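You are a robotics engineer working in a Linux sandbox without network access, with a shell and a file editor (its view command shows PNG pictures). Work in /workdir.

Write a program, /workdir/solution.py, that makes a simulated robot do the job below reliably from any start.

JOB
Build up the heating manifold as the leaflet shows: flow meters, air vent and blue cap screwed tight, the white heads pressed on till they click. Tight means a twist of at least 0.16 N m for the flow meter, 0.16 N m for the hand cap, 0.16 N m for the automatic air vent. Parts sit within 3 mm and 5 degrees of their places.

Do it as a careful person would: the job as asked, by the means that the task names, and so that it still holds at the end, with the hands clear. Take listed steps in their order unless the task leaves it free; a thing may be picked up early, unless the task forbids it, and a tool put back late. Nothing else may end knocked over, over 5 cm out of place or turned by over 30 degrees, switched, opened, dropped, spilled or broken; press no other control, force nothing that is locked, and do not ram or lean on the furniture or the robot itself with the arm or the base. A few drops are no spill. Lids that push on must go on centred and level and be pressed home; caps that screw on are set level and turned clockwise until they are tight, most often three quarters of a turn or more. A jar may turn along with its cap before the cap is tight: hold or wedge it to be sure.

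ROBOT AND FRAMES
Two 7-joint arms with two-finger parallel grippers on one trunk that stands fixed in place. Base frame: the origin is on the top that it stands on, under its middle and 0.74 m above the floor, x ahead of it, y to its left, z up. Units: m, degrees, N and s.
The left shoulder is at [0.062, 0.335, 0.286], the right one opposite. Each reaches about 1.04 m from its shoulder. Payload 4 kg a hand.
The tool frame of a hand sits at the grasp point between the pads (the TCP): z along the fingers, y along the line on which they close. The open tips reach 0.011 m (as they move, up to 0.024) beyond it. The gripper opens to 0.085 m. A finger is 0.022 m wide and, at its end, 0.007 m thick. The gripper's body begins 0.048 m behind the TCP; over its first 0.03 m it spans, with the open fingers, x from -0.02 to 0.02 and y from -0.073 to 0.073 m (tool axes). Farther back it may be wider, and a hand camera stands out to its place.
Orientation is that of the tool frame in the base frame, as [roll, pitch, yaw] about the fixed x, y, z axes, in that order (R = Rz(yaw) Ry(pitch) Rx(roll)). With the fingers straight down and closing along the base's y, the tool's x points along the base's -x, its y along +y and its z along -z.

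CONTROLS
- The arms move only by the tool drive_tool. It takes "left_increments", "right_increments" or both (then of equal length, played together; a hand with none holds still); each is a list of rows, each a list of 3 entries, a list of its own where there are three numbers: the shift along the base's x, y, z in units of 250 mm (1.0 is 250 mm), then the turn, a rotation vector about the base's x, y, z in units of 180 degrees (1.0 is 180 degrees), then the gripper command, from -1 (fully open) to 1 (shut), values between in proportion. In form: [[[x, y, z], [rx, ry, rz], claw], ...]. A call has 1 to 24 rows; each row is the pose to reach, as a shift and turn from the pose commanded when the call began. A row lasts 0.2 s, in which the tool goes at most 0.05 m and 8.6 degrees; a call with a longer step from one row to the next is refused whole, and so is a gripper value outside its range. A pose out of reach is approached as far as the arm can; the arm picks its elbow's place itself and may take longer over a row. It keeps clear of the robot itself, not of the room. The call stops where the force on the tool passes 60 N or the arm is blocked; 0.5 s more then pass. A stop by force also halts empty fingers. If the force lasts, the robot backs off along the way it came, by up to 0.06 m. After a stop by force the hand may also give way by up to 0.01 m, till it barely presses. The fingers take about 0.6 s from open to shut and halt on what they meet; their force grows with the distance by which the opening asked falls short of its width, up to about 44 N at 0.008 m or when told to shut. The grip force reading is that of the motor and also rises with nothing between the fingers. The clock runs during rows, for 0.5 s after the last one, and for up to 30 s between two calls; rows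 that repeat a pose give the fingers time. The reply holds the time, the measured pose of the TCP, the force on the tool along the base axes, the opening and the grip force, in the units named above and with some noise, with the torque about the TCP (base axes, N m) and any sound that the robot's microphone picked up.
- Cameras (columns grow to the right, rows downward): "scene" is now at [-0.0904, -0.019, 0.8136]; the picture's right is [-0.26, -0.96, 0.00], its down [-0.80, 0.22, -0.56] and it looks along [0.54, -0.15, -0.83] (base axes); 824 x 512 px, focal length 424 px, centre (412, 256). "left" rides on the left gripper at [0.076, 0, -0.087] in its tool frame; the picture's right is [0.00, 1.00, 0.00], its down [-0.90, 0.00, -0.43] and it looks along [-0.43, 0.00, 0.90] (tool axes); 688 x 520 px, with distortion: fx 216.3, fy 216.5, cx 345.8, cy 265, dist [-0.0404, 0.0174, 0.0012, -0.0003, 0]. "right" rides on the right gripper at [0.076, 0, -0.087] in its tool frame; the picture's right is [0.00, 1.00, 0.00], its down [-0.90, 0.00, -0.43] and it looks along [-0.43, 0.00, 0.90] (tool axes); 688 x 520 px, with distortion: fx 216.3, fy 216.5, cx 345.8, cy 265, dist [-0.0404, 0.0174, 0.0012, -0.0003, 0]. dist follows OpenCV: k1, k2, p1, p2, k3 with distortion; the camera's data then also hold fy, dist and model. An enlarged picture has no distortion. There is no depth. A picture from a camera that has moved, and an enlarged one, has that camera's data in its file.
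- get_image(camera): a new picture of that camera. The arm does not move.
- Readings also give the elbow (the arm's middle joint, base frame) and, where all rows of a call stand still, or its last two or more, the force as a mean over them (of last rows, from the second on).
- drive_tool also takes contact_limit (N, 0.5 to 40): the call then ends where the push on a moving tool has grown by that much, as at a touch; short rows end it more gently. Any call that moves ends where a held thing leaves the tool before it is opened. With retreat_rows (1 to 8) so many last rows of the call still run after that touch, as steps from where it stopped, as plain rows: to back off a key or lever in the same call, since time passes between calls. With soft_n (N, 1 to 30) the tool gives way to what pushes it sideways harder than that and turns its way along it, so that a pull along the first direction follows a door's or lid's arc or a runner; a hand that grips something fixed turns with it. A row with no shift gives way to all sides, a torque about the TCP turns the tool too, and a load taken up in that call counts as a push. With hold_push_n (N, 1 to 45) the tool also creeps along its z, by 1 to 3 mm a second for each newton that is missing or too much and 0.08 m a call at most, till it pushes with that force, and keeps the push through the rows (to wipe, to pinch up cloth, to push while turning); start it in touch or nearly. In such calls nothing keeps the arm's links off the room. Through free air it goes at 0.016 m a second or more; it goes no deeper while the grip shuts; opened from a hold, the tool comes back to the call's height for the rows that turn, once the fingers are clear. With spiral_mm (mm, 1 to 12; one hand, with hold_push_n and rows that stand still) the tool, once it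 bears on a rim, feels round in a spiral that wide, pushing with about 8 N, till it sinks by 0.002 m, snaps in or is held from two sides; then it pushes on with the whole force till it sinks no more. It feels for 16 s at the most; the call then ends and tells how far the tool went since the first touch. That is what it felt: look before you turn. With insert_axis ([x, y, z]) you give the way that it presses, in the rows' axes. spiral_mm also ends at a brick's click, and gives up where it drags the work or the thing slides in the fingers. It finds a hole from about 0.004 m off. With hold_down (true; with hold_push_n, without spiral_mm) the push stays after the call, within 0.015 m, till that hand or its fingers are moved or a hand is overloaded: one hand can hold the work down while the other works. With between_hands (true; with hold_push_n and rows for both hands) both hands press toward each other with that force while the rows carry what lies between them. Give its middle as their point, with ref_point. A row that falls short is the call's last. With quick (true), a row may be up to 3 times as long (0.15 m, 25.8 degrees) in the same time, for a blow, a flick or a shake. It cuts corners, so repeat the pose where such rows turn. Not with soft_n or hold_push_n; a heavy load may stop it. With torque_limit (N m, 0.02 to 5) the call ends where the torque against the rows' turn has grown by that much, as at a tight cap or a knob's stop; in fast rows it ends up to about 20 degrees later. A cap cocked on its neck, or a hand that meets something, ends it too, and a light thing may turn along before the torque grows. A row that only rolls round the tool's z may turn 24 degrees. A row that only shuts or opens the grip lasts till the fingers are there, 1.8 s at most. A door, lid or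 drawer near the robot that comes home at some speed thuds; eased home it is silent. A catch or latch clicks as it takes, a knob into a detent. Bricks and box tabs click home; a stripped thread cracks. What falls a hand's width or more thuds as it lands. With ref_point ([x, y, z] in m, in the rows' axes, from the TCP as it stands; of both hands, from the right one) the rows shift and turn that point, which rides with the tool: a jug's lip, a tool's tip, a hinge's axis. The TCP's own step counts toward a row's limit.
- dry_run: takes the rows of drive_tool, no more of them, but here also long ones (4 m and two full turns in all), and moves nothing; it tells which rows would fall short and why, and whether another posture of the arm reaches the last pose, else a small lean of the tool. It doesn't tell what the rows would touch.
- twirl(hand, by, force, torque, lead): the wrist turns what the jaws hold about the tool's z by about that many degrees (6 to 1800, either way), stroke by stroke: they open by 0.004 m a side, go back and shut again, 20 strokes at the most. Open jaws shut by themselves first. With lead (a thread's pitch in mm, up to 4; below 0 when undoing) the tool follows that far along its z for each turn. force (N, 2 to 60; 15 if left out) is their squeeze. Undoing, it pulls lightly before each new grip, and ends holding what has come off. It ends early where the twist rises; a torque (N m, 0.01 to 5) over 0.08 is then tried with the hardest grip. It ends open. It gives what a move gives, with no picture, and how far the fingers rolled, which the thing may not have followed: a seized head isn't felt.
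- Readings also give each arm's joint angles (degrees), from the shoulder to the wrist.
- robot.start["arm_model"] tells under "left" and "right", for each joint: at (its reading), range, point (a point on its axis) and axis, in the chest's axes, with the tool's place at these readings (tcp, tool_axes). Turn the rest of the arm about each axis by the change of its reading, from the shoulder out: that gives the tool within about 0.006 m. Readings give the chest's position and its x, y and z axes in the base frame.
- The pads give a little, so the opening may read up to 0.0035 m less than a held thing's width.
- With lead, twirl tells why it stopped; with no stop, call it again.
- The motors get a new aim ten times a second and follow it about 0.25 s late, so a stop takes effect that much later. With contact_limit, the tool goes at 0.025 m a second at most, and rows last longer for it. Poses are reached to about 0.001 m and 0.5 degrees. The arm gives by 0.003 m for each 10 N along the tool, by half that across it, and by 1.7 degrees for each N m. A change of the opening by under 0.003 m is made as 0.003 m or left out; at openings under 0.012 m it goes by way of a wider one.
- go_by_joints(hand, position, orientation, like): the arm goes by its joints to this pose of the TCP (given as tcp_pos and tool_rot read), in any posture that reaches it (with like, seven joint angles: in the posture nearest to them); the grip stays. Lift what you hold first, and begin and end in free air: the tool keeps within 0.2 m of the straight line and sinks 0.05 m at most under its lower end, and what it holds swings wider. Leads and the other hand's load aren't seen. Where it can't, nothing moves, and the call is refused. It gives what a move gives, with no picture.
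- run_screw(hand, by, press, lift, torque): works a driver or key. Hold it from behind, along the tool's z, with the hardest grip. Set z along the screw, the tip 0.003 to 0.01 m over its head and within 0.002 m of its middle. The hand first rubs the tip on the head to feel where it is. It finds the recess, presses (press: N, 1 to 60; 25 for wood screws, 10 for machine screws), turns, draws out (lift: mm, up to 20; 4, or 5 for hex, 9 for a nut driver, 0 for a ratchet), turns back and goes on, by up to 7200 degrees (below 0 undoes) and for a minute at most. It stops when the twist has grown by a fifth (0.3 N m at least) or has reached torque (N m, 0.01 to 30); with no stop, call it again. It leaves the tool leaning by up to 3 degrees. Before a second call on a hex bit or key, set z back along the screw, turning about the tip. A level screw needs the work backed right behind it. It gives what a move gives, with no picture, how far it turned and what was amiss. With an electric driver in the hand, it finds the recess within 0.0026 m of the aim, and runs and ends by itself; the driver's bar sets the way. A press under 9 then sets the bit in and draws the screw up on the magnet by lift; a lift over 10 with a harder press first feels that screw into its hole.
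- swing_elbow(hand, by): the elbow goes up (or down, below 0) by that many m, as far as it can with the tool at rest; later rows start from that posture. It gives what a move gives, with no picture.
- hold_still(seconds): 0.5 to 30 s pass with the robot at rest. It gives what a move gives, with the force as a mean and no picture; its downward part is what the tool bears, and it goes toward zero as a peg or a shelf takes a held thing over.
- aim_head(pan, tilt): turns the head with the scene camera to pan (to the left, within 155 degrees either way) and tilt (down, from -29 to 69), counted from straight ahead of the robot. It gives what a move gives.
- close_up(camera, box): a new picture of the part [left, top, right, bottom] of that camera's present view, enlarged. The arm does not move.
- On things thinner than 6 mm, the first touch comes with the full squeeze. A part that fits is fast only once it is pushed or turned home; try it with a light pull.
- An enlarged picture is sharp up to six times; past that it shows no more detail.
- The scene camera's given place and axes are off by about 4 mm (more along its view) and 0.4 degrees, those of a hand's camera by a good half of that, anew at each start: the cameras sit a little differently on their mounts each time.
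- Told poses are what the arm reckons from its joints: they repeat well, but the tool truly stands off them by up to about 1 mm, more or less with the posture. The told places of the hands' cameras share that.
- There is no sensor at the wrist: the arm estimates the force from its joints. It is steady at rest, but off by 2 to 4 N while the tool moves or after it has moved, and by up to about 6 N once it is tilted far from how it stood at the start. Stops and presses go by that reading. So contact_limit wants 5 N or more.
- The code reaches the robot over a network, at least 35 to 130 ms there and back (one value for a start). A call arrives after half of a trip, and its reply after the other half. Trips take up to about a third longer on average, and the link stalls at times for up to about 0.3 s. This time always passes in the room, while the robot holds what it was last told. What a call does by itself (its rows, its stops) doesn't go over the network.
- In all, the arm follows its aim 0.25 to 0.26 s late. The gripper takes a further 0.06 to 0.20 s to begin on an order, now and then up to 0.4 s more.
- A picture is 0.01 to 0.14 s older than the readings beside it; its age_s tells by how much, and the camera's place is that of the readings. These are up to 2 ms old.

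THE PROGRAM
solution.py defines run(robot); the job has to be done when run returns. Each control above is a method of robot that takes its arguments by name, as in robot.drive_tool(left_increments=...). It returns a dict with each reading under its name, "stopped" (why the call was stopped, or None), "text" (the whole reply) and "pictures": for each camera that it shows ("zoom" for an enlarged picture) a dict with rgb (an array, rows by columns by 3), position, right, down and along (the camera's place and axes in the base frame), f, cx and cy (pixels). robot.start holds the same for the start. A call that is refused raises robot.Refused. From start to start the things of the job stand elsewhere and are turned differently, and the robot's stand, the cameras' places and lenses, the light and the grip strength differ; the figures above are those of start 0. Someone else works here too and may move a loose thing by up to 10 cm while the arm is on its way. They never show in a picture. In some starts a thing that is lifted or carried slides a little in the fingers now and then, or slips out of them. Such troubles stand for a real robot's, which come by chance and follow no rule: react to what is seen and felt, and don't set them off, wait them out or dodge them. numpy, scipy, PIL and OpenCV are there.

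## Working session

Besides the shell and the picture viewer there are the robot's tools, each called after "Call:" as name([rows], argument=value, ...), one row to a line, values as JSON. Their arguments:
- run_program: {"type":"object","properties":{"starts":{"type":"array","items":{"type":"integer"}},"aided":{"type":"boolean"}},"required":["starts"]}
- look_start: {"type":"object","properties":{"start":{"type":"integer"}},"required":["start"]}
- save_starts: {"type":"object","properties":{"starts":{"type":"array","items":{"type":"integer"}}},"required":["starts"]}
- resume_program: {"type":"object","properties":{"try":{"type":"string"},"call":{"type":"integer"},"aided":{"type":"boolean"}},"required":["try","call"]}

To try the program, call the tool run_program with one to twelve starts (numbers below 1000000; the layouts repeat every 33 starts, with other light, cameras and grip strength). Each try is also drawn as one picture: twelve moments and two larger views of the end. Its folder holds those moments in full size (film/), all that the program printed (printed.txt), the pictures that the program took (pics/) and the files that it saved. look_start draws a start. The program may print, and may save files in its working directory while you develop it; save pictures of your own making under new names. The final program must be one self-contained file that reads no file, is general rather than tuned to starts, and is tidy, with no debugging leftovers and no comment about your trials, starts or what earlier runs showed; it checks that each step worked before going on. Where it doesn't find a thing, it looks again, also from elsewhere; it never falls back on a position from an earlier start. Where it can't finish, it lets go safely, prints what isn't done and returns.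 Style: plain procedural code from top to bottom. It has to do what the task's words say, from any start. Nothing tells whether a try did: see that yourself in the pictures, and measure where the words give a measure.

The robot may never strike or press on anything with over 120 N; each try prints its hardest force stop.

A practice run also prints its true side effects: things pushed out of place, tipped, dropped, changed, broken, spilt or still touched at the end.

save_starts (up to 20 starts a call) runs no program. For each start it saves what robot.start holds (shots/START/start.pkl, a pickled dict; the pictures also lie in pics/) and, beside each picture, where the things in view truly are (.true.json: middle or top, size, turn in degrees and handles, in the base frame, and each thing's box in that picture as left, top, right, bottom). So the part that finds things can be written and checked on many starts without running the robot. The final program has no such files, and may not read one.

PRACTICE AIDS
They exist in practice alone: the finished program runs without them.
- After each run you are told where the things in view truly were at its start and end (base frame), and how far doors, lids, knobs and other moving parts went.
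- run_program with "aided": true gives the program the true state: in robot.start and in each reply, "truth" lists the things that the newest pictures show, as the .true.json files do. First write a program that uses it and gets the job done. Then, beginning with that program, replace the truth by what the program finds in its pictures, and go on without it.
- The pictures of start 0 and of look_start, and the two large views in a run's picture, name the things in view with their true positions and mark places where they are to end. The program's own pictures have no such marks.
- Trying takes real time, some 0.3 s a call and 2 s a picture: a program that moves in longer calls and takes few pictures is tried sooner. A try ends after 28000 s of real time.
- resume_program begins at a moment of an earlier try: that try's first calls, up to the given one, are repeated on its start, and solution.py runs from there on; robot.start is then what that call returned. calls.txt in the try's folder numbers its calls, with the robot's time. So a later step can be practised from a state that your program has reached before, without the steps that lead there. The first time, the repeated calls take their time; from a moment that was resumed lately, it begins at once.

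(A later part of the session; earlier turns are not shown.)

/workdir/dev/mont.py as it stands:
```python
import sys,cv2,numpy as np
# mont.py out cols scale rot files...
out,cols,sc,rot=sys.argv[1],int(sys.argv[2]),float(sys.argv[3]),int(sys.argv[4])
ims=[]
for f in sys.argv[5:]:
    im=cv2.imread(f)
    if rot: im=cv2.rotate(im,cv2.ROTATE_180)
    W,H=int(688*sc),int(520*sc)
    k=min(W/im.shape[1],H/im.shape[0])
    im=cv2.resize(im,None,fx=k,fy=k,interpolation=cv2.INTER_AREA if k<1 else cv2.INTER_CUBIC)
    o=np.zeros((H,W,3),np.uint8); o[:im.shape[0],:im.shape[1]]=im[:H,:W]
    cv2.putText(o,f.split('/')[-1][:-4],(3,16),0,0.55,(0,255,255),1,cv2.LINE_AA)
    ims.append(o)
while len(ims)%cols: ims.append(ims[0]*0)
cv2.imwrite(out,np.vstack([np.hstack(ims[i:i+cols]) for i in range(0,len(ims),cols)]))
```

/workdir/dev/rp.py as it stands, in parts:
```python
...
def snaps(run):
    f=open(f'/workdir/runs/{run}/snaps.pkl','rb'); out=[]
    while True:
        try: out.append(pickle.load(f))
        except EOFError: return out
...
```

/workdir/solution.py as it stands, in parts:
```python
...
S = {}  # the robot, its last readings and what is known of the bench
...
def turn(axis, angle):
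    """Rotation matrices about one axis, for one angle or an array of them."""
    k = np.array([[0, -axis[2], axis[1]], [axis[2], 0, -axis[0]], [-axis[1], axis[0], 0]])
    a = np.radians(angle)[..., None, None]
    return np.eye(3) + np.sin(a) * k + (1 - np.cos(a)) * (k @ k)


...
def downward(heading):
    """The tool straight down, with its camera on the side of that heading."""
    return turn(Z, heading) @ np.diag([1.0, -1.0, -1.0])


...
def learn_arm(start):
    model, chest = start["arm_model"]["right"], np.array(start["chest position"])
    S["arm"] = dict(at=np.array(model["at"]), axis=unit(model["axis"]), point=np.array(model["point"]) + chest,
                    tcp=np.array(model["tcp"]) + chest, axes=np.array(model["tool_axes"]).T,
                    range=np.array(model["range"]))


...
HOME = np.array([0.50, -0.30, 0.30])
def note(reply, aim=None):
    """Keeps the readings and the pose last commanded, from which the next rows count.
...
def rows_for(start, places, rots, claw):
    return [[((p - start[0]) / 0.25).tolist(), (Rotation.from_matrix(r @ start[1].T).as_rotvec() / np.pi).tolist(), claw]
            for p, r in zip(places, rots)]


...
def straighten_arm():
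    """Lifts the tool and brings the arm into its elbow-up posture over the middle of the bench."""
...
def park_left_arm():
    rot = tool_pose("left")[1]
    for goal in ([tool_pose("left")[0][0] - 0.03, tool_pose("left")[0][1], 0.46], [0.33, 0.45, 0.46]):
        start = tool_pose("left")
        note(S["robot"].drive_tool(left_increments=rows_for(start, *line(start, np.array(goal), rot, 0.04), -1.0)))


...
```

```bash
cd /workdir; cat src/m3_plan.py; cat dev/spy.py; cat dev/res.py; cat dev/rp.py; cat dev/sum.sh dev/pic.sh
```

```text
# ---------------------------------------------------------------- choosing grips and places

STAND_OFF = 0.06


def width_of(kind):
    return 2 * KINDS[kind]["band"][2] * MM


def pad_places(kind, slant, tilts):
    """Places for the middle of the pads' tip edge on a part that is gripped at a slant to its axis.

    They lie in the plane of a pad: height along the part's axis and offset toward the hand. The pads stay
    above the bench while the part rests at any of the tilts. Returns the places and a cost for each.
    """
    low, high, radius = KINDS[kind]["band"]
    along = -np.array([np.cos(np.radians(slant)), np.sin(np.radians(slant))])
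    side = np.array([along[1], -along[0]])

    def rate(tips):
        line = np.stack([np.arange(low, high, 0.5), np.zeros(2 * (high - low))], 1) - tips[:, None]
        bearing = np.sum((np.abs(line @ side) < 9) & (line @ along < -1.5) & (line @ along > -30), 1) / 2
        offset = tips - [(low + high) / 2, 0]
        cost = (1 - bearing / min(high - low, 18)).clip(0) * 2 + 0.02 * np.abs(offset @ side) + 0.06 * np.abs(offset @ along - 10)
        cost[bearing < 4] = np.inf
        for tilt in tilts:
            up = np.array([np.cos(np.radians(tilt)), np.sin(np.radians(tilt))])
            cost[tips @ up - 11 * abs(side @ up) + depth_below_base(kind, up[0]) / MM < 2] = np.inf
        behind = np.maximum((tips - [height_of(kind) / MM, 0]) @ along, tips @ along) + radius * abs(along[1])
        return np.where(behind > 62, np.inf, cost)  # the part would touch the palm

    if slant == 0:
        tips = np.array([(KINDS[kind]["tips"] + less, 0.0) for less in (0, 2.5, 5)])
        return tips * MM, np.where(np.isinf(rate(tips)), np.inf, [0, 1, 2.5])
    tips = np.array([(h, v) for h in np.arange(low - 12, high + 12, 0.5) for v in np.arange(-16, 5, 0.5)])
    tips = tips[np.argmin(rate(tips))] + np.array([shift * side - less * along for less in (0, 2.5, 5, 7.5) for shift in (0, -5, 5)])
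    return tips * MM, rate(tips)


def grip_candidates(part, set_down_tilt):
    """Costs, tool places and tool axes of grips across a part's band.

    With set_down_tilt they allow setting it down at that tilt; with None they come along its axis.
    """
    kind, axis = part["kind"], part["axis"]
    tilt = angle_between(axis, Z)
    upper = unit(Z - axis * axis[2]) if 15 < tilt < 165 else across_axis(axis)[0]
    shut = hand_spheres(width_of(kind))
    found = []
    for slant in [0] if set_down_tilt is None else range(0, 181, 10):
        if abs(tilt - slant) > 61 or set_down_tilt is not None and abs(set_down_tilt - slant) > 71:
            continue
        tips, costs = pad_places(kind, slant, [tilt] + ([] if set_down_tilt is None else [set_down_tilt]))
        for outward in turn(axis, np.arange(0, 360, 12.0)) @ upper:
            along = -np.cos(np.radians(slant)) * axis - np.sin(np.radians(slant)) * outward
            closing = np.cross(axis, outward)
            if along[2] > -0.48 or abs(closing[2]) > 0.6:
                continue
            places = part["base"] + tips @ [axis, outward] - tip_reach(width_of(kind)) * along
            for rot in (tool_axes(closing, along), tool_axes(-closing, along))[:1 + (slant > 0)]:
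                cost = costs + angle_between(along, -Z) / 60 + 3 * abs(closing[2])
                if set_down_tilt is not None:
                    up = np.cos(np.radians(set_down_tilt)) * axis + np.sin(np.radians(set_down_tilt)) * outward
                    lowest = (places - part["base"]) @ up + np.min((shut[:, :3] @ rot.T @ up - shut[:, 3])[shut[:, 3] > 0])
                    cost = cost + (abs(set_down_tilt - slant) / 55) ** 2
                    cost[lowest + depth_below_base(kind, up @ axis) < 0.006] = np.inf
                found += [(c, p, rot) for c, p in zip(cost, places) if np.isfinite(c)]
    return found


def end_grip_candidates(part):
    """Costs, tool places and tool axes of grips on both ends of a lying part."""
    axis, width = part["axis"], height_of(part["kind"])
    pads = hand_spheres(width)
    pads, found = pads[pads[:, 3] == 0, :3], []
    for along in turn(axis, np.arange(-60, 61, 6.0)) @ unit(axis * axis[2] - Z):
        for rot in (tool_axes(axis, along), tool_axes(-axis, along)):
            for shift, _, depth, _ in grid([0, -4, 4, -7, 7], [0], [9, 6, 3], 0):
                place = middle(part) + rot @ [shift * MM, 0, depth * MM - tip_reach(width)]
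                if (place + pads @ rot.T)[:, 2].min() > floor_height(middle(part)) + 0.002:
                    found.append((angle_between(along, -Z) / 60 + (9 - depth) / 4 + (shift / 5) ** 2, place, rot))
    return found


def posture_cost(places, rots, offsets):
    """How awkward the arm stands at these poses and at the offsets from them; inf where it can't.

    After a failure a random whim joins in, so that the next try goes about it in another way.
    """
    joints, room = inverse(np.vstack([places] + [places + o for o in offsets]), np.vstack([rots] * (1 + len(offsets))))
    joints, room = joints[:len(places)], room.reshape(-1, len(places)).min(0)
    cost = np.maximum(0, 25 - room) / 15 + np.abs(joints[:, 6]) / 300 + np.abs(np.sum(rots * S["whim"], (1, 2)))
    return np.where((room > 3) & (forearm_clearance(joints) > 0.005), cost, np.inf)


def best_grip(part, set_down_tilt, obstacles, worst=14.0, by_ends=False):
    """The cheapest free grip on a resting part, or None."""
    found = sorted(end_grip_candidates(part) if by_ends else grip_candidates(part, set_down_tilt), key=lambda f: f[0])
    costs, all_places, all_rots = (np.array([f[i] for f in found]) for i in range(3))
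    width, best = (height_of if by_ends else width_of)(part["kind"]), None
    for first in range(0, len(costs), 150):
        if costs[first] > worst:
            break
        batch = slice(first, first + 150)
        margins = clearance(all_places[batch], all_rots[batch], hand_spheres(width + 0.002), obstacles, 0.008)
        keep = first + np.flatnonzero(margins > MM)
        if not len(keep):
            continue
        places, rots = all_places[keep], all_rots[keep]
        back = -STAND_OFF * rots[:, :, 2]
        cost = costs[keep] + posture_cost(places, rots, [back]) + np.maximum(0, 0.009 - margins[keep - first]) / 0.004
        for gap, penalty in ((0.007, 0.0), (0.004, 0.6), (0.002, 1.8)):
            live = np.flatnonzero(cost + penalty < worst)
            if not len(live):
                break
            spheres = hand_spheres(width + 2 * gap)
            margin = np.min([clearance((places + share * back)[live], rots[live], spheres, obstacles, 0.008)
                             for share in (0, 0.25, 0.6, 1)], 0)
            total = np.where(margin > MM, cost[live] + penalty + np.maximum(0, 0.009 - margin) / 0.003, np.inf)
            i = np.argmin(total)
            if total[i] < worst:
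                worst = total[i]
                best = dict(place=places[live[i]], rot=rots[live[i]], width=width, gap=gap, cost=worst,
                            margin=margin[i], set_down_tilt=set_down_tilt)
    return best


def choose_grip(part, obstacles):
    """A grip along the axis from above if there is a good one, else one for setting the part down in a better way."""
    tilt, lying = angle_between(part["axis"], Z), KINDS[part["kind"]]["rests"][1]
    ways = [(0, None, False)] * (tilt < 15) + [(3.5, 0, False)] + [(6.5, lying, False)] * (tilt > 15) + [(9, lying, True)] * (75 < tilt < 105)
    best = None
    for extra, set_down_tilt, by_ends in ways:
        extra += 3 * part.get("moves", 0) * (set_down_tilt == lying)
        worst = best["cost"] - extra if best else 14.0
        grip = best_grip(part, set_down_tilt, obstacles, worst, by_ends) if worst > 0 else None
        best = dict(grip, cost=grip["cost"] + extra) if grip else best
    return best


def is_roomy(grip):
    return grip is not None and grip["margin"] > 0.002


def choose_drag(part):
    """A tool pose with the shut finger tips on top of a part, and a shift that draws it into the open; or None."""
    obstacles, spheres, points = others(part), hand_spheres(0), part_points(part)
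    top = part["base"] + part["axis"] * np.mean(KINDS[part["kind"]]["band"][:2]) * MM
    top[2] = points[:, 2].max()
    leans = [np.eye(3)] + [turn(turn(Z, way) @ X, lean) for lean in (8, 16, 24, 32) for way in range(0, 360, 20)]
    rots = np.array([lean @ downward(heading) for lean in leans for heading in range(0, 360, 15)])
    corners = np.array(grid([-0.011, 0.011], [-0.007, 0.007], [tip_reach(0)], 0))[:, :3] @ rots.transpose(0, 2, 1)
    weights = np.exp(-corners[..., 2:] / MM)
    places = top - np.sum(weights * corners, 1) / np.sum(weights, 1)  # the lowest spot of the tips meets the top

    def tightness(start, shifts):
        way_in = [start + share * (Z - rots[:, :, 2]) for share in (0, 0.01, 0.02)]
        margin = np.min([clearance(places + shift, rots, spheres, obstacles) for shift in way_in + shifts], 0)
        return np.where(margin > 0.002, np.maximum(0, 0.009 - margin) / 0.0015, np.inf)

    cost = np.degrees(np.arccos(-rots[:, 2, 2].clip(-1, 1))) / 8 + posture_cost(places, rots, [0.03 * (Z - rots[:, :, 2])])
    keep = np.argsort(cost + tightness(0, []))[:80]
    places, rots, cost, best = places[keep], rots[keep], cost[keep], (np.inf, None)
    for shift in [length * way for length in (0.025, 0.05, 0.08) for way in CIRCLE @ [X, Y]]:
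        x, y, _ = from_base("bench", top + shift)
        rubs = min(free_distance(points + share * shift + MM * Z, obstacles).min() for share in (0.3, 0.6, 1)) < 0
        if rubs or x < 0.035 - BENCH_LENGTH or x > -0.035 or y < 0.035:
            continue
        behind = -0.004 * unit(shift)  # pressed ahead of its middle, the part would tip and stay behind
        room = free_distance((top + shift) * [1, 1, 0] + np.outer([0.02, 0.06, 0.1], Z), obstacles).min()
        total = cost + tightness(behind, [0.3 * shift, 0.6 * shift, shift]) + posture_cost(places + shift, rots, [])
        total += np.maximum(0, 0.06 - room) / 0.003 + 10 * np.linalg.norm(shift)
        best = min(best, (total.min(), (places[total.argmin()] + behind, rots[total.argmin()], shift)), key=lambda b: b[0])
    return best[1]


def in_tool(part, place, rot):
    return make_part(part["kind"], (part["base"] - place) @ rot, part["axis"] @ rot)


def in_base(held, place, rot):
    return make_part(held["kind"], place + rot @ held["base"], rot @ held["axis"])


def free_spots(near):
    """Roomy places on the bench, away from its edges, where the hand can come straight down; best first."""
    local = np.array([(x, y, 0.02) for x in np.arange(0.05 - BENCH_LENGTH, -0.08, 0.015) for y in np.arange(0.045, 0.33, 0.015)])
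    spots = to_base("bench", local)
    room = np.min([free_distance(spots + [0, 0, rise], others()) for rise in (-0.012, 0.0, 0.04)], 0)
    reach = np.linalg.norm((spots - S["arm"]["point"][1])[:, :2], axis=1)
    cost = np.maximum(0, 0.065 - room) / 0.01 + np.linalg.norm(spots - near, axis=1) / 0.15
    cost += np.maximum(0, np.abs(reach - 0.48) - 0.1) / 0.05 + np.maximum(0, 0.08 - local[:, 1]) / 0.03
    chosen = []
    for i in np.argsort(cost):
        if room[i] > 0.03 and 0.29 < reach[i] < 0.68 and all(np.linalg.norm(spots[i] - c) > 0.04 for c in chosen):
            chosen.append(spots[i])
    return chosen[:7]


def choose_set_down(held, tilt, near):
    """A tool pose that leaves the held part at rest at that tilt, so that it can be taken again in a better way."""
    kind = held["kind"]
    level = Y if abs(held["axis"][1]) < 0.5 else X
    in_hand = tool_axes(unit(level - held["axis"] * (held["axis"] @ level)), held["axis"])
    options = []
    for rank, spot in enumerate(free_spots(near)):
        for heading in np.arange(0, 360, 20.0):
            goal = resting(kind, spot, tilt, heading)
            for flip in (1, -1)[:1 + (tilt > 0)]:
                rot = tool_axes(flip * turn(Z, heading) @ Y, goal["axis"]) @ in_hand.T
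                if rot[2, 2] < -0.25:
                    options.append(dict(place=goal["base"] - rot @ held["base"], rot=rot, part=goal, cost=0.25 * rank))
    if not options:
        return None
    places, rots = np.array([o["place"] for o in options]), np.array([o["rot"] for o in options])
    back, up = -STAND_OFF * rots[:, :, 2], STAND_OFF * Z
    spheres = hand_spheres(held["width"] + 0.016)
    margin = np.min([clearance(places + shift, rots, spheres, others(), 0.012) for shift in (0, back / 2, back, up / 2, up)], 0)
    cost = np.array([o["cost"] for o in options]) + posture_cost(places, rots, [back, up])
    cost = np.where(margin > 0.003, cost + np.maximum(0, 0.012 - margin) / 0.004, np.inf)
    best, worst = None, np.inf
    for i in np.argsort(cost)[:25]:
        if not cost[i] < worst:
            break
        after = best_grip(options[i]["part"], None if tilt == 0 else 0, others(), 4.0)
        total = cost[i] + (max(0, after["cost"] - (1.0 if tilt == 0 else 2.5)) if after else 6)
        if total < worst:
            best, worst = options[i], total
    return best



# ---- development only: logging against the truth
import time as _time, pickle as _pickle, traceback as _tb, sys as _sys
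np.set_printoptions(precision=1, suppress=True, linewidth=200)
_NAME={'automatic air vent':'air vent','dial thermometer':'thermometer'}
_L=open('log.txt','w'); _SN=open('snaps.pkl','wb')
def log(*a): print('%6.1f'%S['reply']['time'],*a,file=_L,flush=True)
def _truth(kind,P):
    c=[t for t in S.get('truth',[]) if _NAME.get(t['name'],t['name'])==kind]
    t=min(c,key=lambda t:np.linalg.norm(np.array(t['centre'])-P)) if c else None
    return t if t and np.linalg.norm(np.array(t['centre'])-P)<0.05 else None
def _err(part):
    t=_truth(part['kind'],middle(part))
    return '-' if t is None else 'truth-est %s tilt %d/%.0f'%((np.array(t['centre'])-middle(part))*1e3,t['tilt'],angle_between(part['axis'],Z))
def _state(): return {k:v for k,v in S.items() if k not in('robot','reply')}
class _Robot:
    def __init__(s,r): s.r=r; s.start=r.start; s.Refused=r.Refused; s.n=0
    def __getattr__(s,name):
        def call(**kw):
            try: rep=getattr(s.r,name)(**kw)
            except s.r.Refused as e: s.n+=1; log('REFUSED',name,e); raise
            s.n+=1
            if name=='close_up':
                S['truth']=rep.get('truth',[]); S['npic']=S.get('npic',0)+1
                _pickle.dump(dict(n=S['npic'],S={k:v for k,v in _state().items() if k!='arm'},tool=tool_pose(),opening=opening(),by=[f.name for f in _tb.extract_stack()[-8:] if f.name!='g']),_SN); _SN.flush()
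            else:
                extra=[l for l in rep['text'].split('\n') if not l.startswith(('time','left','right_','chest','head p','right joints','stopped','truth','stops so'))]
                opt={k:v for k,v in kw.items() if 'increments' not in k and k!='hand'}
                st=rep['stopped']
                if st and 'as much as was asked' in st: st='touch'
                if (st and (st!='touch' or 'V' in _FLAGS)) or extra or ('V' in _FLAGS and opt): log('   #%d'%s.n,name[:5],' '.join('%s=%s'%(k[:7],v) for k,v in opt.items()) if name!='go_by_joints' else '',(np.array(rep['right_tcp_pos'])*1e3),'F',rep['right_ft_force'],'w',rep['right_opening'],(st or '')[:90],extra or '')
            return rep
        return call
_FLAGS='V'
def _wrap(name,after=None,before=None):
    f=globals()[name]
    def g(*a,**k):
        if before: before(*a,**k)
        r=f(*a,**k)
        if after: after(r,*a,**k)
        return r
    globals()[name]=g
def _desc(p): return '%s@%s t%.0f'%(p['kind'].split()[-1],(from_base('bench',middle(p))*1e3).round()[:2],angle_between(p['axis'],Z))
_wrap('look_closely',lambda r,p: log('look',_desc(p),'->',r and (_desc(r)+' m%.2f '%r['match']+_err(r)),'pic',S['npic']))
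_wrap('survey',lambda r,*a: log('survey',len(S['loose']),'of',17-len(S['done'])-bool(S['held']),'pic',S['npic'],'; '.join(_desc(p) for p in S['loose'])))
_wrap('pick_up',lambda r,p,g,c: log('picked',r,'w',opening()),lambda p,g,c: log('grip then',g['set_down_tilt'],'w %.0f cost %.1f margin %.1f gap %.0f lean %.0f'%(g['width']*1e3,g['cost'],g['margin']*1e3,g['gap']*1e3,angle_between(g['rot'][:,2],-Z)),'call',S['robot'].n))
_wrap('manifold_stayed',lambda r: log('over port',r,'in hand',_err(in_base(S['held'],*tool_pose())),'pic',S['npic']))
_wrap('feel_top',lambda r,*a,**k: log('felt',a,np.array(r)*1e3))
_wrap('is_fast',lambda r: log('fast',r,'F',S['reply']['right_ft_force'],'base-port',(held_base()-port(*_STEP[1:]))*1e3))
_wrap('push_in',lambda r,*a: log('pushed in',a[0],r,'base-port',(held_base()-port(*_STEP[1:]))*1e3))
_wrap('drag',None,lambda p: log('drag',_desc(p)))
_wrap('choose_drag',lambda r,p: log('  plan',r and ('lean %.0f shift %s'%(angle_between(r[1][:,2],-Z),r[2]*1e3))))
_wrap('set_down',lambda r,*a: log('set',_desc(r)))
_wrap('straighten_arm',None,lambda: log('straighten',S['reply']['right_joint angles']))
_wrap('find_manifold_again',lambda r: log('manifold again',S['manifold']))
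_wrap('get_bearings',lambda r: log('mount',S['mount'].round(2).tolist(),'manifold',S['manifold'][0]*1e3,round(S['manifold'][1],2),'bench',S['bench'][0]*1e3,round(S['bench'][1],2)))
def _mp(r,bar,n,*a):
    t=_truth('heating manifold',S['manifold'][0]+[0.006,0,0.053])
    log('port',bar,n,'origin',S['manifold'][0]*1e3,t and 'truth-est %s'%((np.array(t['centre'])-to_base('manifold',[0.006,0,0.053]))*1e3))
_wrap('measure_port',_mp)
def _save(*step):
    global _STEP; _STEP=step
    log('==',step,'call',S['robot'].n)
    _pickle.dump(_state(),open('state_%02d.pkl'%len(S['done']),'wb'))
_wrap('do_step',None,_save)
_init=Failed.__init__
def _finit(self,*a): _init(self,*a); log('FAILED',*a,'call',S['robot'].n,'pic',S.get('npic'))
Failed.__init__=_finit
_run=run
def run(robot):
    S['reply']=robot.start
    _run(_Robot(robot)); log('end',len(S['done']),'cpu %.0f'%_time.process_time())

def resume(robot,run,k):
    S.update(_pickle.load(open('/workdir/runs/%s/state_%02d.pkl'%(run,k),'rb')))
    S.update(robot=_Robot(robot),reply=robot.start,npic=0)
    note(robot.start if 'right_tcp_pos' in robot.start else robot.hold_still(seconds=0.5))
    S.setdefault('lens',dict(f=216.3,cx=345.8,cy=265))
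def go_on(last=17):
    try:
        for step in STEPS[len(S['done']):last]: do_step(*step)
    except Failed as e: print('Stopped',e); empty_hand()
    straighten_arm(); log('end',len(S['done']))
# replay helpers: load a run's picture (ordinal n) with the state at step k
import pickle,sys,time,glob,json,os,re
for m in sorted(glob.glob('/workdir/src/m[1-9]*.py')): exec(open(m).read())
np.set_printoptions(precision=2,suppress=True,linewidth=200)
def files(run): return sorted(glob.glob(f'/workdir/runs/{run}/pics/*_zoom.png'),key=lambda f:int(os.path.basename(f).split('_')[0]))
def state(run,k):
    S.clear(); S.update(pickle.load(open(f'/workdir/runs/{run}/state_{k:02d}.pkl','rb')))
def pic(run,n,w=0.03):
    f=files(run)[n-1]; j=json.load(open(f[:-4]+'.json'))
    axes=np.array([j['right'],j['down'],j['along']]).T; rot=axes@CAMERA_AXES.T
    return settle_camera(dict(rgb=cv2.imread(f)[...,::-1].copy(),told_place=np.array(j['position']),told_axes=axes,f=j['f'],centre=np.array([j['cx'],j['cy']]),tool=(np.array(j['position'])-rot@CAMERA_PLACE,rot),opening=w))
PAL=np.array([(90,130,170),(255,255,255),(128,128,128),(0,0,0),(0,200,255),(0,0,255),(255,0,0)],np.float32)
def cmap(p): return np.uint8(np.tensordot(p['chances'],PAL,(0,0)))
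def tile(ims,cols):
    H=max(i.shape[0] for i in ims);W=max(i.shape[1] for i in ims)
    ims=[cv2.copyMakeBorder(np.ascontiguousarray(i),0,H-i.shape[0]+2,0,W-i.shape[1]+2,0) for i in ims]
    while len(ims)%cols: ims.append(ims[0]*0)
    return np.vstack([np.hstack(ims[i:i+cols]) for i in range(0,len(ims),cols)])
def snaps(run):
    f=open(f'/workdir/runs/{run}/snaps.pkl','rb'); out=[]
    while True:
        try: out.append(pickle.load(f))
        except EOFError: return out
def at(run,n):
    state(run,0); s=snaps(run)[n-1]; S.update(s['S']); p=pic(run,n,s['opening']); return p
#!/bin/bash
# sum.sh runprefix
for d in /workdir/runs/$1_start*; do echo "## $(basename $d): $(tail -1 $d/log.txt)"; grep -E "FAILED|straighten|manifold again|picked False|-> None" $d/log.txt | sed 1d | cut -c1-${2:-130} | head -${3:-14}; grep -E "Stopped|Error|Traceback" $d/printed.txt | cut -c1-200; done
#!/bin/bash
# pic.sh run cols scale n n n ... -> /tmp/m.png (n = ordinal of zoom picture as logged)
r=$1; c=$2; s=$3; shift 3; f=""
for n in "$@"; do f="$f $(ls -v /workdir/runs/$r/pics/*_zoom.png | sed -n ${n}p)"; done
python3 /workdir/dev/mont.py /tmp/m.png $c $s 0 $f
```

```bash
cd /workdir; awk '$1>1380' runs/042_start16/log.txt | cut -c1-220 | head -90; cat runs/042_start16/printed.txt | head; python3 - <<'E'
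exec(open('dev/rp.py').read())
sn=snaps('042_start16')
for s in sn[-22:]:
    print(s['n'],s['by'][-3:],[(t['name'][:4],np.round(t['centre'],3).tolist(),t['tilt']) for t in s['S'].get('truth',[]) if 'head' in t['name']])
E
```

```text
1382.9    #487 drive contact=12 [ 560.7 -361.1   27.4] F [-0.5, -0.8, 3.7] w 0.0515  
1388.5 picked True w 0.038
1395.7    #492 drive contact=6 [ 563.7 -359.1   32.2] F [0.2, -1.3, 3.1] w 0.038 touch 
1403.1 set head@[-233.   90.] t0
1406.0 look head@[-233.   90.] t0 -> head@[-234.   89.] t0 m0.89 truth-est [0.6 0.7 0. ] tilt 0/0 pic 92
1406.0 grip then None w 38 cost 0.0 margin 32.1 gap 7 lean 0 call 496
1408.4    #499 drive contact=12 [ 564.3 -350.2   44.1] F [-0.1, -0.4, 1.9] w 0.0515  
1413.6 picked True w 0.038
1416.1 over port True in hand truth-est [0.6 0.3 0.3] tilt 0/0 pic 94
1416.1    #504 drive contact=7 [ 410.3 -210.5  123.5] F [1.3, -0.9, 1.5] w 0.038 touch 
1419.1    #505 drive hold_pu=40 [ 409.8 -210.6  118.2] F [-8.1, -3.5, 39.2] w 0.038  ['heard: snap']
1421.3 pushed in False True base-port [ 0.1  0.2 -7.2]
1426.6    #511 drive contact=7 [ 409.5 -209.7  145.2] F [-0.2, -1.1, 2.8] w 0.0 touch 
1429.5    #512 drive hold_pu=31.499999999999996 [ 409.5 -209.7  145.1] F [-6.7, -1.3, 32.5] w 0.0  
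1433.4 felt ('actuator head', 'blue', 1) [0.3 0.2]
1433.4 == ('actuator head', 'blue', 3) call 514
1434.4 port blue 3 origin [ 467.7 -170.6    0. ] truth-est [0.3 0.6 0. ]
1436.8 look head@[-56. 225.] t90 -> head@[-55. 226.] t90 m0.90 truth-est [-0.1  0.6  0. ] tilt 90/90 pic 96
1436.8 grip then 0 w 38 cost 5.3 margin 9.0 gap 7 lean 50 call 518
1441.7    #521 drive contact=12 [ 741.  -221.4   27.1] F [-1.0, -1.2, 3.6] w 0.052  
1447.1 picked True w 0.038
1454.5    #526 drive contact=6 [ 589.  -325.4   31.7] F [0.4, -0.7, 3.4] w 0.038 touch 
1462.0 set head@[-203.  120.] t0
1465.7 look head@[-203.  120.] t0 -> head@[-203.  120.] t0 m0.88 truth-est [0.9 1.2 0. ] tilt 0/0 pic 98
1465.7 grip then None w 38 cost 0.0 margin 32.1 gap 7 lean 0 call 530
1470.9    #533 drive contact=12 [ 595.4 -320.3   44.5] F [-0.2, -1.3, 1.8] w 0.0515  
1477.2 picked True w 0.0372
1479.0 over port True in hand truth-est [0.8 0.4 0.1] tilt 0/0 pic 100
1479.0    #538 drive contact=7 [ 526.7 -210.6  124.1] F [0.6, -0.2, 2.1] w 0.0372 touch 
1482.0    #539 drive hold_pu=40 [ 527.7 -210.3  118.5] F [-9.6, -3.7, 40.5] w 0.0372  ['heard: snap, pop']
1484.1 pushed in False True base-port [ 2.2  0.5 -6.3]
1490.2    #546 drive contact=7 [ 527.3 -210.4  147.6] F [0.3, -0.5, 2.7] w 0.0 touch 
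1492.8    #547 drive contact=7 [ 527.7 -210.3  147.5] F [1.1, -0.7, 2.2] w 0.0 touch 
1494.0    #548 drive hold_pu=31.499999999999996 [ 527.3 -210.1  147.2] F [-8.6, -3.3, 31.2] w 0.0  
1496.1    #549 drive hold_pu=45 [ 524.4 -210.   145.4] F [-16.6, -4.8, 45.0] w 0.0  
1500.2 felt ('actuator head', 'blue', 3) [2.6 0.5]
1500.2 == ('thermometer', 'blue', 4) call 551
1501.3 port blue 4 origin [ 467.6 -170.3    0. ] truth-est [0.4 0.3 0. ]
1503.1 look thermometer@[-108.  124.] t0 -> thermometer@[-107.  124.] t0 m0.81 truth-est [0.6 0.9 0.5] tilt 0/0 pic 102
1503.1 grip then None w 40 cost 0.5 margin 12.5 gap 7 lean 0 call 555
1504.7    #558 drive contact=12 [ 691.  -316.    38.1] F [0.9, -0.4, 2.2] w 0.0535  
1510.6 picked True w 0.04
1512.2 over port True in hand truth-est [1.2 1.3 0.2] tilt 1/0 pic 104
1512.2    #563 drive contact=7 [ 584.  -210.7  100.3] F [0.7, -1.3, 4.6] w 0.04  
1515.8    #564 drive hold_pu=12 [ 584.1 -210.7  100.3] F [-1.8, -2.0, 11.4] w 0.04  
1518.0 pushed in False True base-port [  0.5  -0.1 -18. ]
1523.3    #570 drive contact=7 [ 583.5 -210.5  116.9] F [1.0, -0.9, 2.3] w 0.0 touch 
1526.0    #571 drive hold_pu=8.399999999999999 [ 583.5 -210.4  116.9] F [-0.7, -1.4, 7.0] w 0.0  
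1529.9 felt ('thermometer', 'blue', 4) [-0.5 -0.5]
1529.9 straighten [5.3, 40.3, -13.1, 80.7, 9.9, 60.3, 19.5]
1532.0    #575 go_by  [ 500.3 -300.2  299.5] F [1.9, -1.1, 1.0] w 0.0  
1534.8 end 17 cpu 94
83 ['snap_points', 'snap', 'call'] [('actu', [0.566, -0.354, 0.019], 90), ('actu', [0.743, -0.214, 0.019], 90)]
84 ['manifold_stayed', 'snap', 'call'] [('actu', [0.566, -0.354, 0.019], 90), ('actu', [0.743, -0.214, 0.019], 90)]
85 ['snap_points', 'snap', 'call'] [('actu', [0.566, -0.354, 0.019], 90), ('actu', [0.743, -0.214, 0.019], 90)]
86 ['snap_points', 'snap', 'call'] [('actu', [0.566, -0.354, 0.019], 90), ('actu', [0.743, -0.214, 0.019], 90)]
87 ['snap_points', 'snap', 'call'] [('actu', [0.566, -0.354, 0.019], 90), ('actu', [0.743, -0.214, 0.019], 90)]
88 ['manifold_stayed', 'snap', 'call'] [('actu', [0.566, -0.354, 0.019], 90), ('actu', [0.743, -0.214, 0.019], 90)]
89 ['snap_points', 'snap', 'call'] [('actu', [0.566, -0.354, 0.019], 90), ('actu', [0.743, -0.214, 0.019], 90)]
90 ['snap_points', 'snap', 'call'] [('actu', [0.566, -0.354, 0.019], 90), ('actu', [0.743, -0.214, 0.019], 90)]
91 ['snap_points', 'snap', 'call'] [('actu', [0.566, -0.354, 0.019], 90), ('actu', [0.743, -0.214, 0.019], 90)]
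92 ['snap_points', 'snap', 'call'] [('actu', [0.565, -0.35, 0.024], 0), ('actu', [0.743, -0.214, 0.019], 90)]
93 ['snap_points', 'snap', 'call'] [('actu', [0.565, -0.35, 0.024], 0), ('actu', [0.743, -0.214, 0.019], 90)]
94 ['manifold_stayed', 'snap', 'call'] [('actu', [0.41, -0.21, 0.126], 0), ('actu', [0.743, -0.214, 0.019], 90)]
95 ['snap_points', 'snap', 'call'] [('actu', [0.41, -0.21, 0.097], 0), ('actu', [0.743, -0.214, 0.019], 90)]
96 ['snap_points', 'snap', 'call'] [('actu', [0.41, -0.21, 0.097], 0), ('actu', [0.743, -0.214, 0.019], 90)]
97 ['snap_points', 'snap', 'call'] [('actu', [0.41, -0.21, 0.097], 0), ('actu', [0.743, -0.214, 0.019], 90)]
98 ['snap_points', 'snap', 'call'] [('actu', [0.41, -0.21, 0.097], 0), ('actu', [0.596, -0.319, 0.024], 0)]
99 ['snap_points', 'snap', 'call'] [('actu', [0.41, -0.21, 0.097], 0), ('actu', [0.596, -0.319, 0.024], 0)]
100 ['manifold_stayed', 'snap', 'call'] [('actu', [0.41, -0.21, 0.097], 0), ('actu', [0.526, -0.21, 0.127], 0)]
101 ['snap_points', 'snap', 'call'] [('actu', [0.478, -0.167, 0.032], 90), ('actu', [0.527, -0.21, 0.097], 1)]
102 ['snap_points', 'snap', 'call'] [('actu', [0.478, -0.167, 0.032], 90), ('actu', [0.527, -0.21, 0.097], 1)]
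103 ['snap_points', 'snap', 'call'] [('actu', [0.478, -0.167, 0.032], 90), ('actu', [0.527, -0.21, 0.097], 1)]
104 ['manifold_stayed', 'snap', 'call'] [('actu', [0.478, -0.167, 0.032], 90), ('actu', [0.527, -0.21, 0.097], 1)]
```

```bash
cd /workdir; grep -l "pop" runs/*/log.txt; grep -h "heard" runs/04[2]*/log.txt runs/038*/log.txt runs/034*/log.txt | sed 's/.*\[.heard/heard/' | sort | uniq -c; ls runs/042_start16 runs/042_start16/film; dev/pic.sh 042_start16 3 0.6 99 100 101 103 104
```

```text
runs/042_start16/log.txt
     37 heard: snap']
      1 heard: snap, pop']
runs/042_start16:
calls.txt
film
film.png
log.txt
pics
printed.txt
snaps.pkl
solution.py
state_00.pkl
state_01.pkl
state_02.pkl
state_03.pkl
state_04.pkl
state_05.pkl
state_06.pkl
state_07.pkl
state_08.pkl
state_09.pkl
state_10.pkl
state_11.pkl
state_12.pkl
state_13.pkl
state_14.pkl
state_15.pkl
state_16.pkl

runs/042_start16/film:
00_0s.png
01_44s.png
02_102s.png
03_145s.png
04_186s.png
05_259s.png
06_377s.png
07_571s.png
08_769s.png
09_1086s.png
10_1328s.png
11_1535s.png
```

View /tmp/m.png

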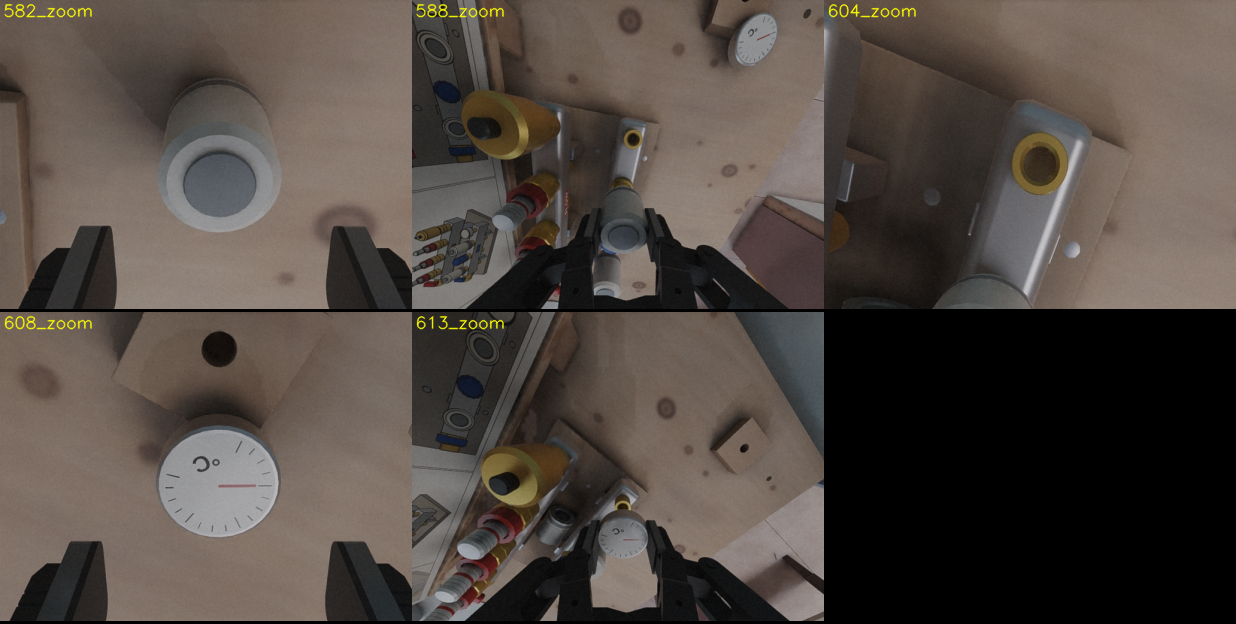

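```bash
cd /workdir; grep -n -m1 "FAILED" runs/042_start21/log.txt; n=$(grep -n -m1 "FAILED" runs/042_start21/log.txt | cut -d: -f1); sed -n "$((n-14)),$((n+12))p" runs/042_start21/log.txt | cut -c1-330; grep -h "would meet" runs/042_start21/calls.txt | head -3; head -3 runs/042_start21/calls.txt | cut -c1-300
```

```text
181: 928.2 FAILED no free way call 333 pic 64
 887.5 over port True in hand truth-est [ 0.9  0.5 -0.1] tilt 0/0 pic 62
 887.5    #315 drive contact=7 [ 468.2 -181.2  143.3] F [-0.7, 1.4, -0.3] w 0.0279 touch 
 892.9    #316 drive hold_pu=15 [ 468.3 -181.2  143.2] F [-5.4, -0.1, 16.5] w 0.0279  
 895.0 pushed in False True base-port [ 0.2  0.2 11.1]
 900.4    #322 drive contact=7 [ 468.1 -181.   153.2] F [0.7, 1.6, -0.1] w 0.0209 touch 
 904.5    #323 drive hold_pu=10.5 [ 468.5 -181.1  153.2] F [-1.0, 1.7, 10.1] w 0.0209  
 908.7 felt ('lock ring', 'red', 2) [0.2 0.2]
 908.7 == ('lock ring', 'red', 3) call 325
 909.7 port red 3 origin [ 467.3 -221.2    0. ] truth-est [0.7 0.2 0. ]
 913.6 look ring@[-555.  362.] t0 -> ring@[-555.  362.] t0 m0.93 truth-est [0.3 0.7 0. ] tilt 0/0 pic 64
 913.6 grip then 0 w 27 cost 8.9 margin 6.6 gap 7 lean 50 call 329
 919.9    #331 drive  [ 190.5 -107.9  206.3] F [-2.8, 2.4, -2.0] w 0.0407  ["right hand out of reach, approached as far as the arm can: row 9 (row 9: the arm would meet the robot's body; short by 0.021 m and 1.0 degrees)"]
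 922.3 straighten [95.8, 22.1, -15.2, 128.6, 44.0, 74.3, 20.6]
 923.4    #333 go_by  [ 499.7 -300.   299.9] F [0.0, 2.3, -1.1] w 0.0407  
 928.2 FAILED no free way call 333 pic 64
 932.7 port red 3 origin [ 467.4 -220.8    0. ] truth-est [ 0.6 -0.2  0. ]
 948.8 survey 9 of 9 pic 73 head@[-22. 169.] t90; head@[-315.  129.] t90; ring@[-554.  362.] t0; insert@[-507.  173.] t0; insert@[-132.  248.] t0; insert@[-450.   17.] t0; thermometer@[-123.   48.] t0; cap@[-154.  147.] t0; vent@[-29.  12.] t90
 968.9 look ring@[-554.  362.] t0 -> ring@[-555.  362.] t0 m0.93 truth-est [0.3 0.6 0. ] tilt 0/0 pic 74
 968.9 grip then 0 w 27 cost 9.4 margin 6.6 gap 7 lean 50 call 354
 975.0    #356 drive  [ 189.8 -110.5  214.6] F [-1.8, 1.9, -3.3] w 0.0407  ["right hand out of reach, approached as far as the arm can: row 9 (row 9: the arm would meet the robot's body; short by 0.029 m and 1.0 degrees)"]
 978.1 straighten [61.0, 39.0, -67.7, 126.8, 50.5, 98.9, -0.6]
 980.1    #358 go_by  [ 499.9 -300.   300.5] F [0.1, 2.3, -2.0] w 0.0407  
 983.9 FAILED no free way call 358 pic 74
 988.9 port red 3 origin [ 467.2 -221.2    0. ] truth-est [0.8 0.2 0. ]
1004.5 survey 9 of 9 pic 83 ring@[-554.  363.] t0; head@[-22. 169.] t90; head@[-315.  129.] t90; insert@[-507.  173.] t0; insert@[-132.  248.] t0; insert@[-450.   17.] t0; thermometer@[-123.   48.] t0; cap@[-155.  146.] t0; vent@[-29.  12.] t90
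1024.1 look ring@[-554.  363.] t0 -> ring@[-555.  362.] t0 m0.93 truth-est [0.2 0.6 0. ] tilt 0/0 pic 84
1024.1 grip then 0 w 27 cost 9.4 margin 6.5 gap 7 lean 50 call 379
1 1.2 s drive_tool
2 6.7 s drive_tool
3 8.2 s drive_tool
```

View /workdir/runs/042_start21/film.png

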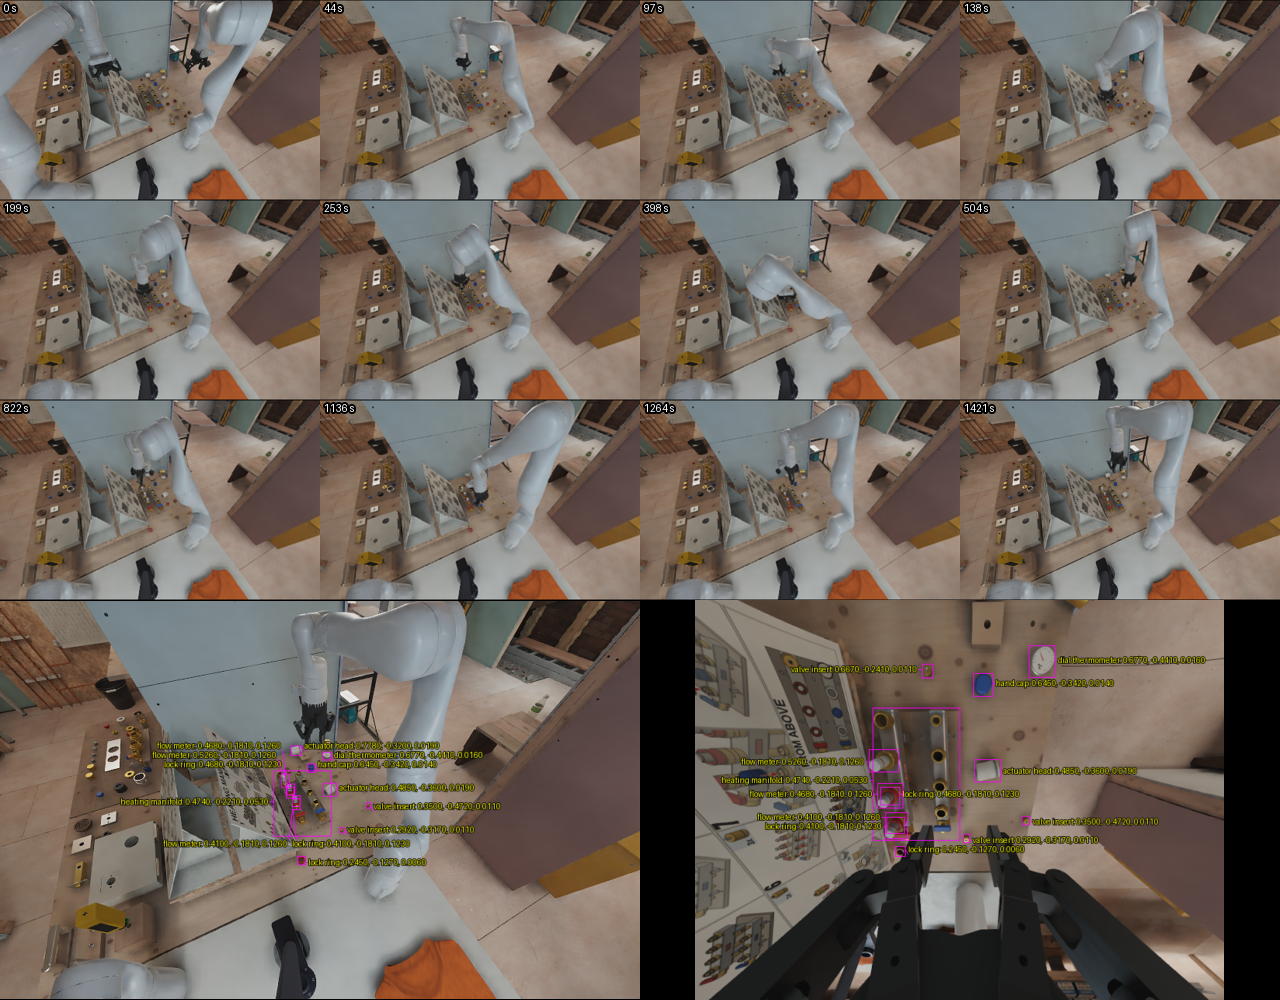

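```bash
cd /workdir; cp -r src src_042; cat > /tmp/x_body.py <<'E'
def run(robot):
    import re,pickle
    S.update(robot=robot, held=None, width=0.0, loose=[], done=[], mount=np.zeros(6), manifold=None, whim=0.0)
    note(robot.start); learn_arm(robot.start); park_left_arm(); straighten_arm()
    out=[]
    print({k:v for k,v in robot.start.items() if k not in ('pictures','truth','arm_model','text')})
    for lean,way in ((0,0),(50,150),(50,180),(50,120),(30,150),(60,90),(40,210)):
      for z in (0.04,0.12,0.25):
        for y in (-0.2,-0.1,0.0):
          for heading in (0,180):
            rot=turn(turn(Z,way+90)@X,lean)@downward(heading)   # wrist leans toward 'way'
            first=np.array([0.45,y,z])
            places=[(HOME+first)/2,first]+[first-X*0.018*k for k in range(1,23)]
            rots=[Rotation.from_rotvec(0.5*Rotation.from_matrix(rot@S['aim'][1].T).as_rotvec()).as_matrix()@S['aim'][1]]+[rot]*23
            try: r=robot.dry_run(right_increments=rows_for(S['aim'],places,rots,0.0))
            except robot.Refused as e: print('ref',e); continue
            out.append((lean,way,z,y,heading,places,rot,r['text']))
    print(out[0][-1]); print(out[20][-1])
    pickle.dump(dict(out=out,arm=S['arm']),open('body.pkl','wb'))
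E
cat src/m[1-7]*.py /tmp/x_body.py > solution.py
```

```text
(no output)
```

Call:
run_program(starts=[21], aided=true)

```text
start 21: the program ran to its end; ended at 25 s after 130 calls; force stops 0; side effects: none; picture: runs/043_start21/film.png
truly, at the start (base frame, m): heating manifold middle [0.474, -0.22, 0.053], turned 0.0 degrees; seat bush middle [0.251, -0.457, 0.009], turned 38.0 degrees; lock ring middle [0.396, -0.414, 0.006], turned 179.0 degrees; valve insert middle [0.35, -0.472, 0.011], turned 12.0 degrees; lock ring middle [0.395, -0.344, 0.006], turned 3.0 degrees; valve insert middle [0.292, -0.317, 0.011], turned -43.0 degrees; seat bush middle [0.236, -0.415, 0.009], turned 5.0 degrees; lock ring middle [0.245, -0.127, 0.006], turned -54.0 degrees; valve insert middle [0.667, -0.241, 0.011], turned 72.0 degrees; dial thermometer middle [0.677, -0.441, 0.016], turned -121.0 degrees; flow meter middle [0.326, -0.384, 0.013], turned 74.0 degrees; flow meter middle [0.235, -0.3, 0.013], turned -24.0 degrees; flow meter middle [0.578, -0.366, 0.013], turned 116.0 degrees; actuator head middle [0.485, -0.36, 0.019], turned -77.0 degrees; actuator head middle [0.778, -0.32, 0.019], turned -97.0 degrees; hand cap middle [0.645, -0.342, 0.014], turned -10.0 degrees
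truly, at the end (base frame, m): heating manifold middle [0.474, -0.22, 0.053], turned 0.0 degrees; seat bush middle [0.251, -0.457, 0.009], turned 38.0 degrees; lock ring middle [0.396, -0.414, 0.006], turned 179.0 degrees; valve insert middle [0.35, -0.472, 0.011], turned 12.0 degrees; seat bush middle [0.756, -0.242, 0.009], turned -118.0 degrees; lock ring middle [0.395, -0.344, 0.006], turned 3.0 degrees; valve insert middle [0.292, -0.317, 0.011], turned -43.0 degrees; seat bush middle [0.236, -0.415, 0.009], turned 5.0 degrees; lock ring middle [0.245, -0.127, 0.006], turned -54.0 degrees; valve insert middle [0.667, -0.241, 0.011], turned 72.0 degrees; dial thermometer middle [0.677, -0.441, 0.016], turned -121.0 degrees; flow meter middle [0.326, -0.384, 0.013], turned 74.0 degrees; flow meter middle [0.235, -0.3, 0.013], turned -24.0 degrees; flow meter middle [0.578, -0.366, 0.013], turned 116.0 degrees; actuator head middle [0.485, -0.36, 0.019], turned -77.0 degrees; actuator head middle [0.778, -0.32, 0.019], turned -97.0 degrees
{'stopped': None, 'time': 0.0, 'left_tcp_pos': [0.4603, 0.0006, 0.3759], 'left_tool_rot': [-179.9, 0.1, -180.0], 'left_ft_force': [0.0, 0.0, 0.0], 'left_ft_torque': [0.0, 0.0, 0.0], 'left_opening': 0.0851, 'left_grasp_force': 0.1, 'left_joint angles': [30.3, 30.4, -18.6, 54.5, 9.3, 96.2, 134.5], 'left_elbow': [0.2449, 0.228, 0.6501], 'right_tcp_pos': [0.3738, -0.5034, 0.3216], 'right_tool_rot': [180.0, 0.0, 180.0], 'right_ft_force': [0.0, 0.0, 0.0], 'right_ft_torque': [0.0, 0.0, 0.0], 'right_opening': 0.0851, 'right_grasp_force': 0.1, 'right_joint angles': [-1.1, 7.3, 32.3, 97.0, -4.0, 76.9, -145.9], 'right_elbow': [0.116, -0.3369, 0.703], 'chest position': [0.0001, -0.0001, 0.2857], 'chest axes': [[1.0, 0.0, 0.0], [0.0, 1.0, 0.0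], [0.0, 0.0, 1.0]], 'head pan, tilt': [-24.7, 53.5]}
right hand would fall short: row 14, 15, 16, 17, 18, 19, 20, 21, 22, 23, 24 (row 14: joint 4 at its end (1 is at the shoulder); short by 0.01 m and 0.0 degrees; no clear posture reaches the last pose from here; it does with the tool turned by [-21.0, -21.0, 0.0] degrees about the base axes)
right hand would fall short: row 14, 15, 16, 17, 18, 19, 20, 21, 22, 23, 24 (row 14: the arm would meet the robot's body; short by 0.008 m and 0.0 degrees; no clear posture reaches the last pose from here; it does with the tool turned by [22.0, 5.0, 20.0] degrees about the base axes)
```

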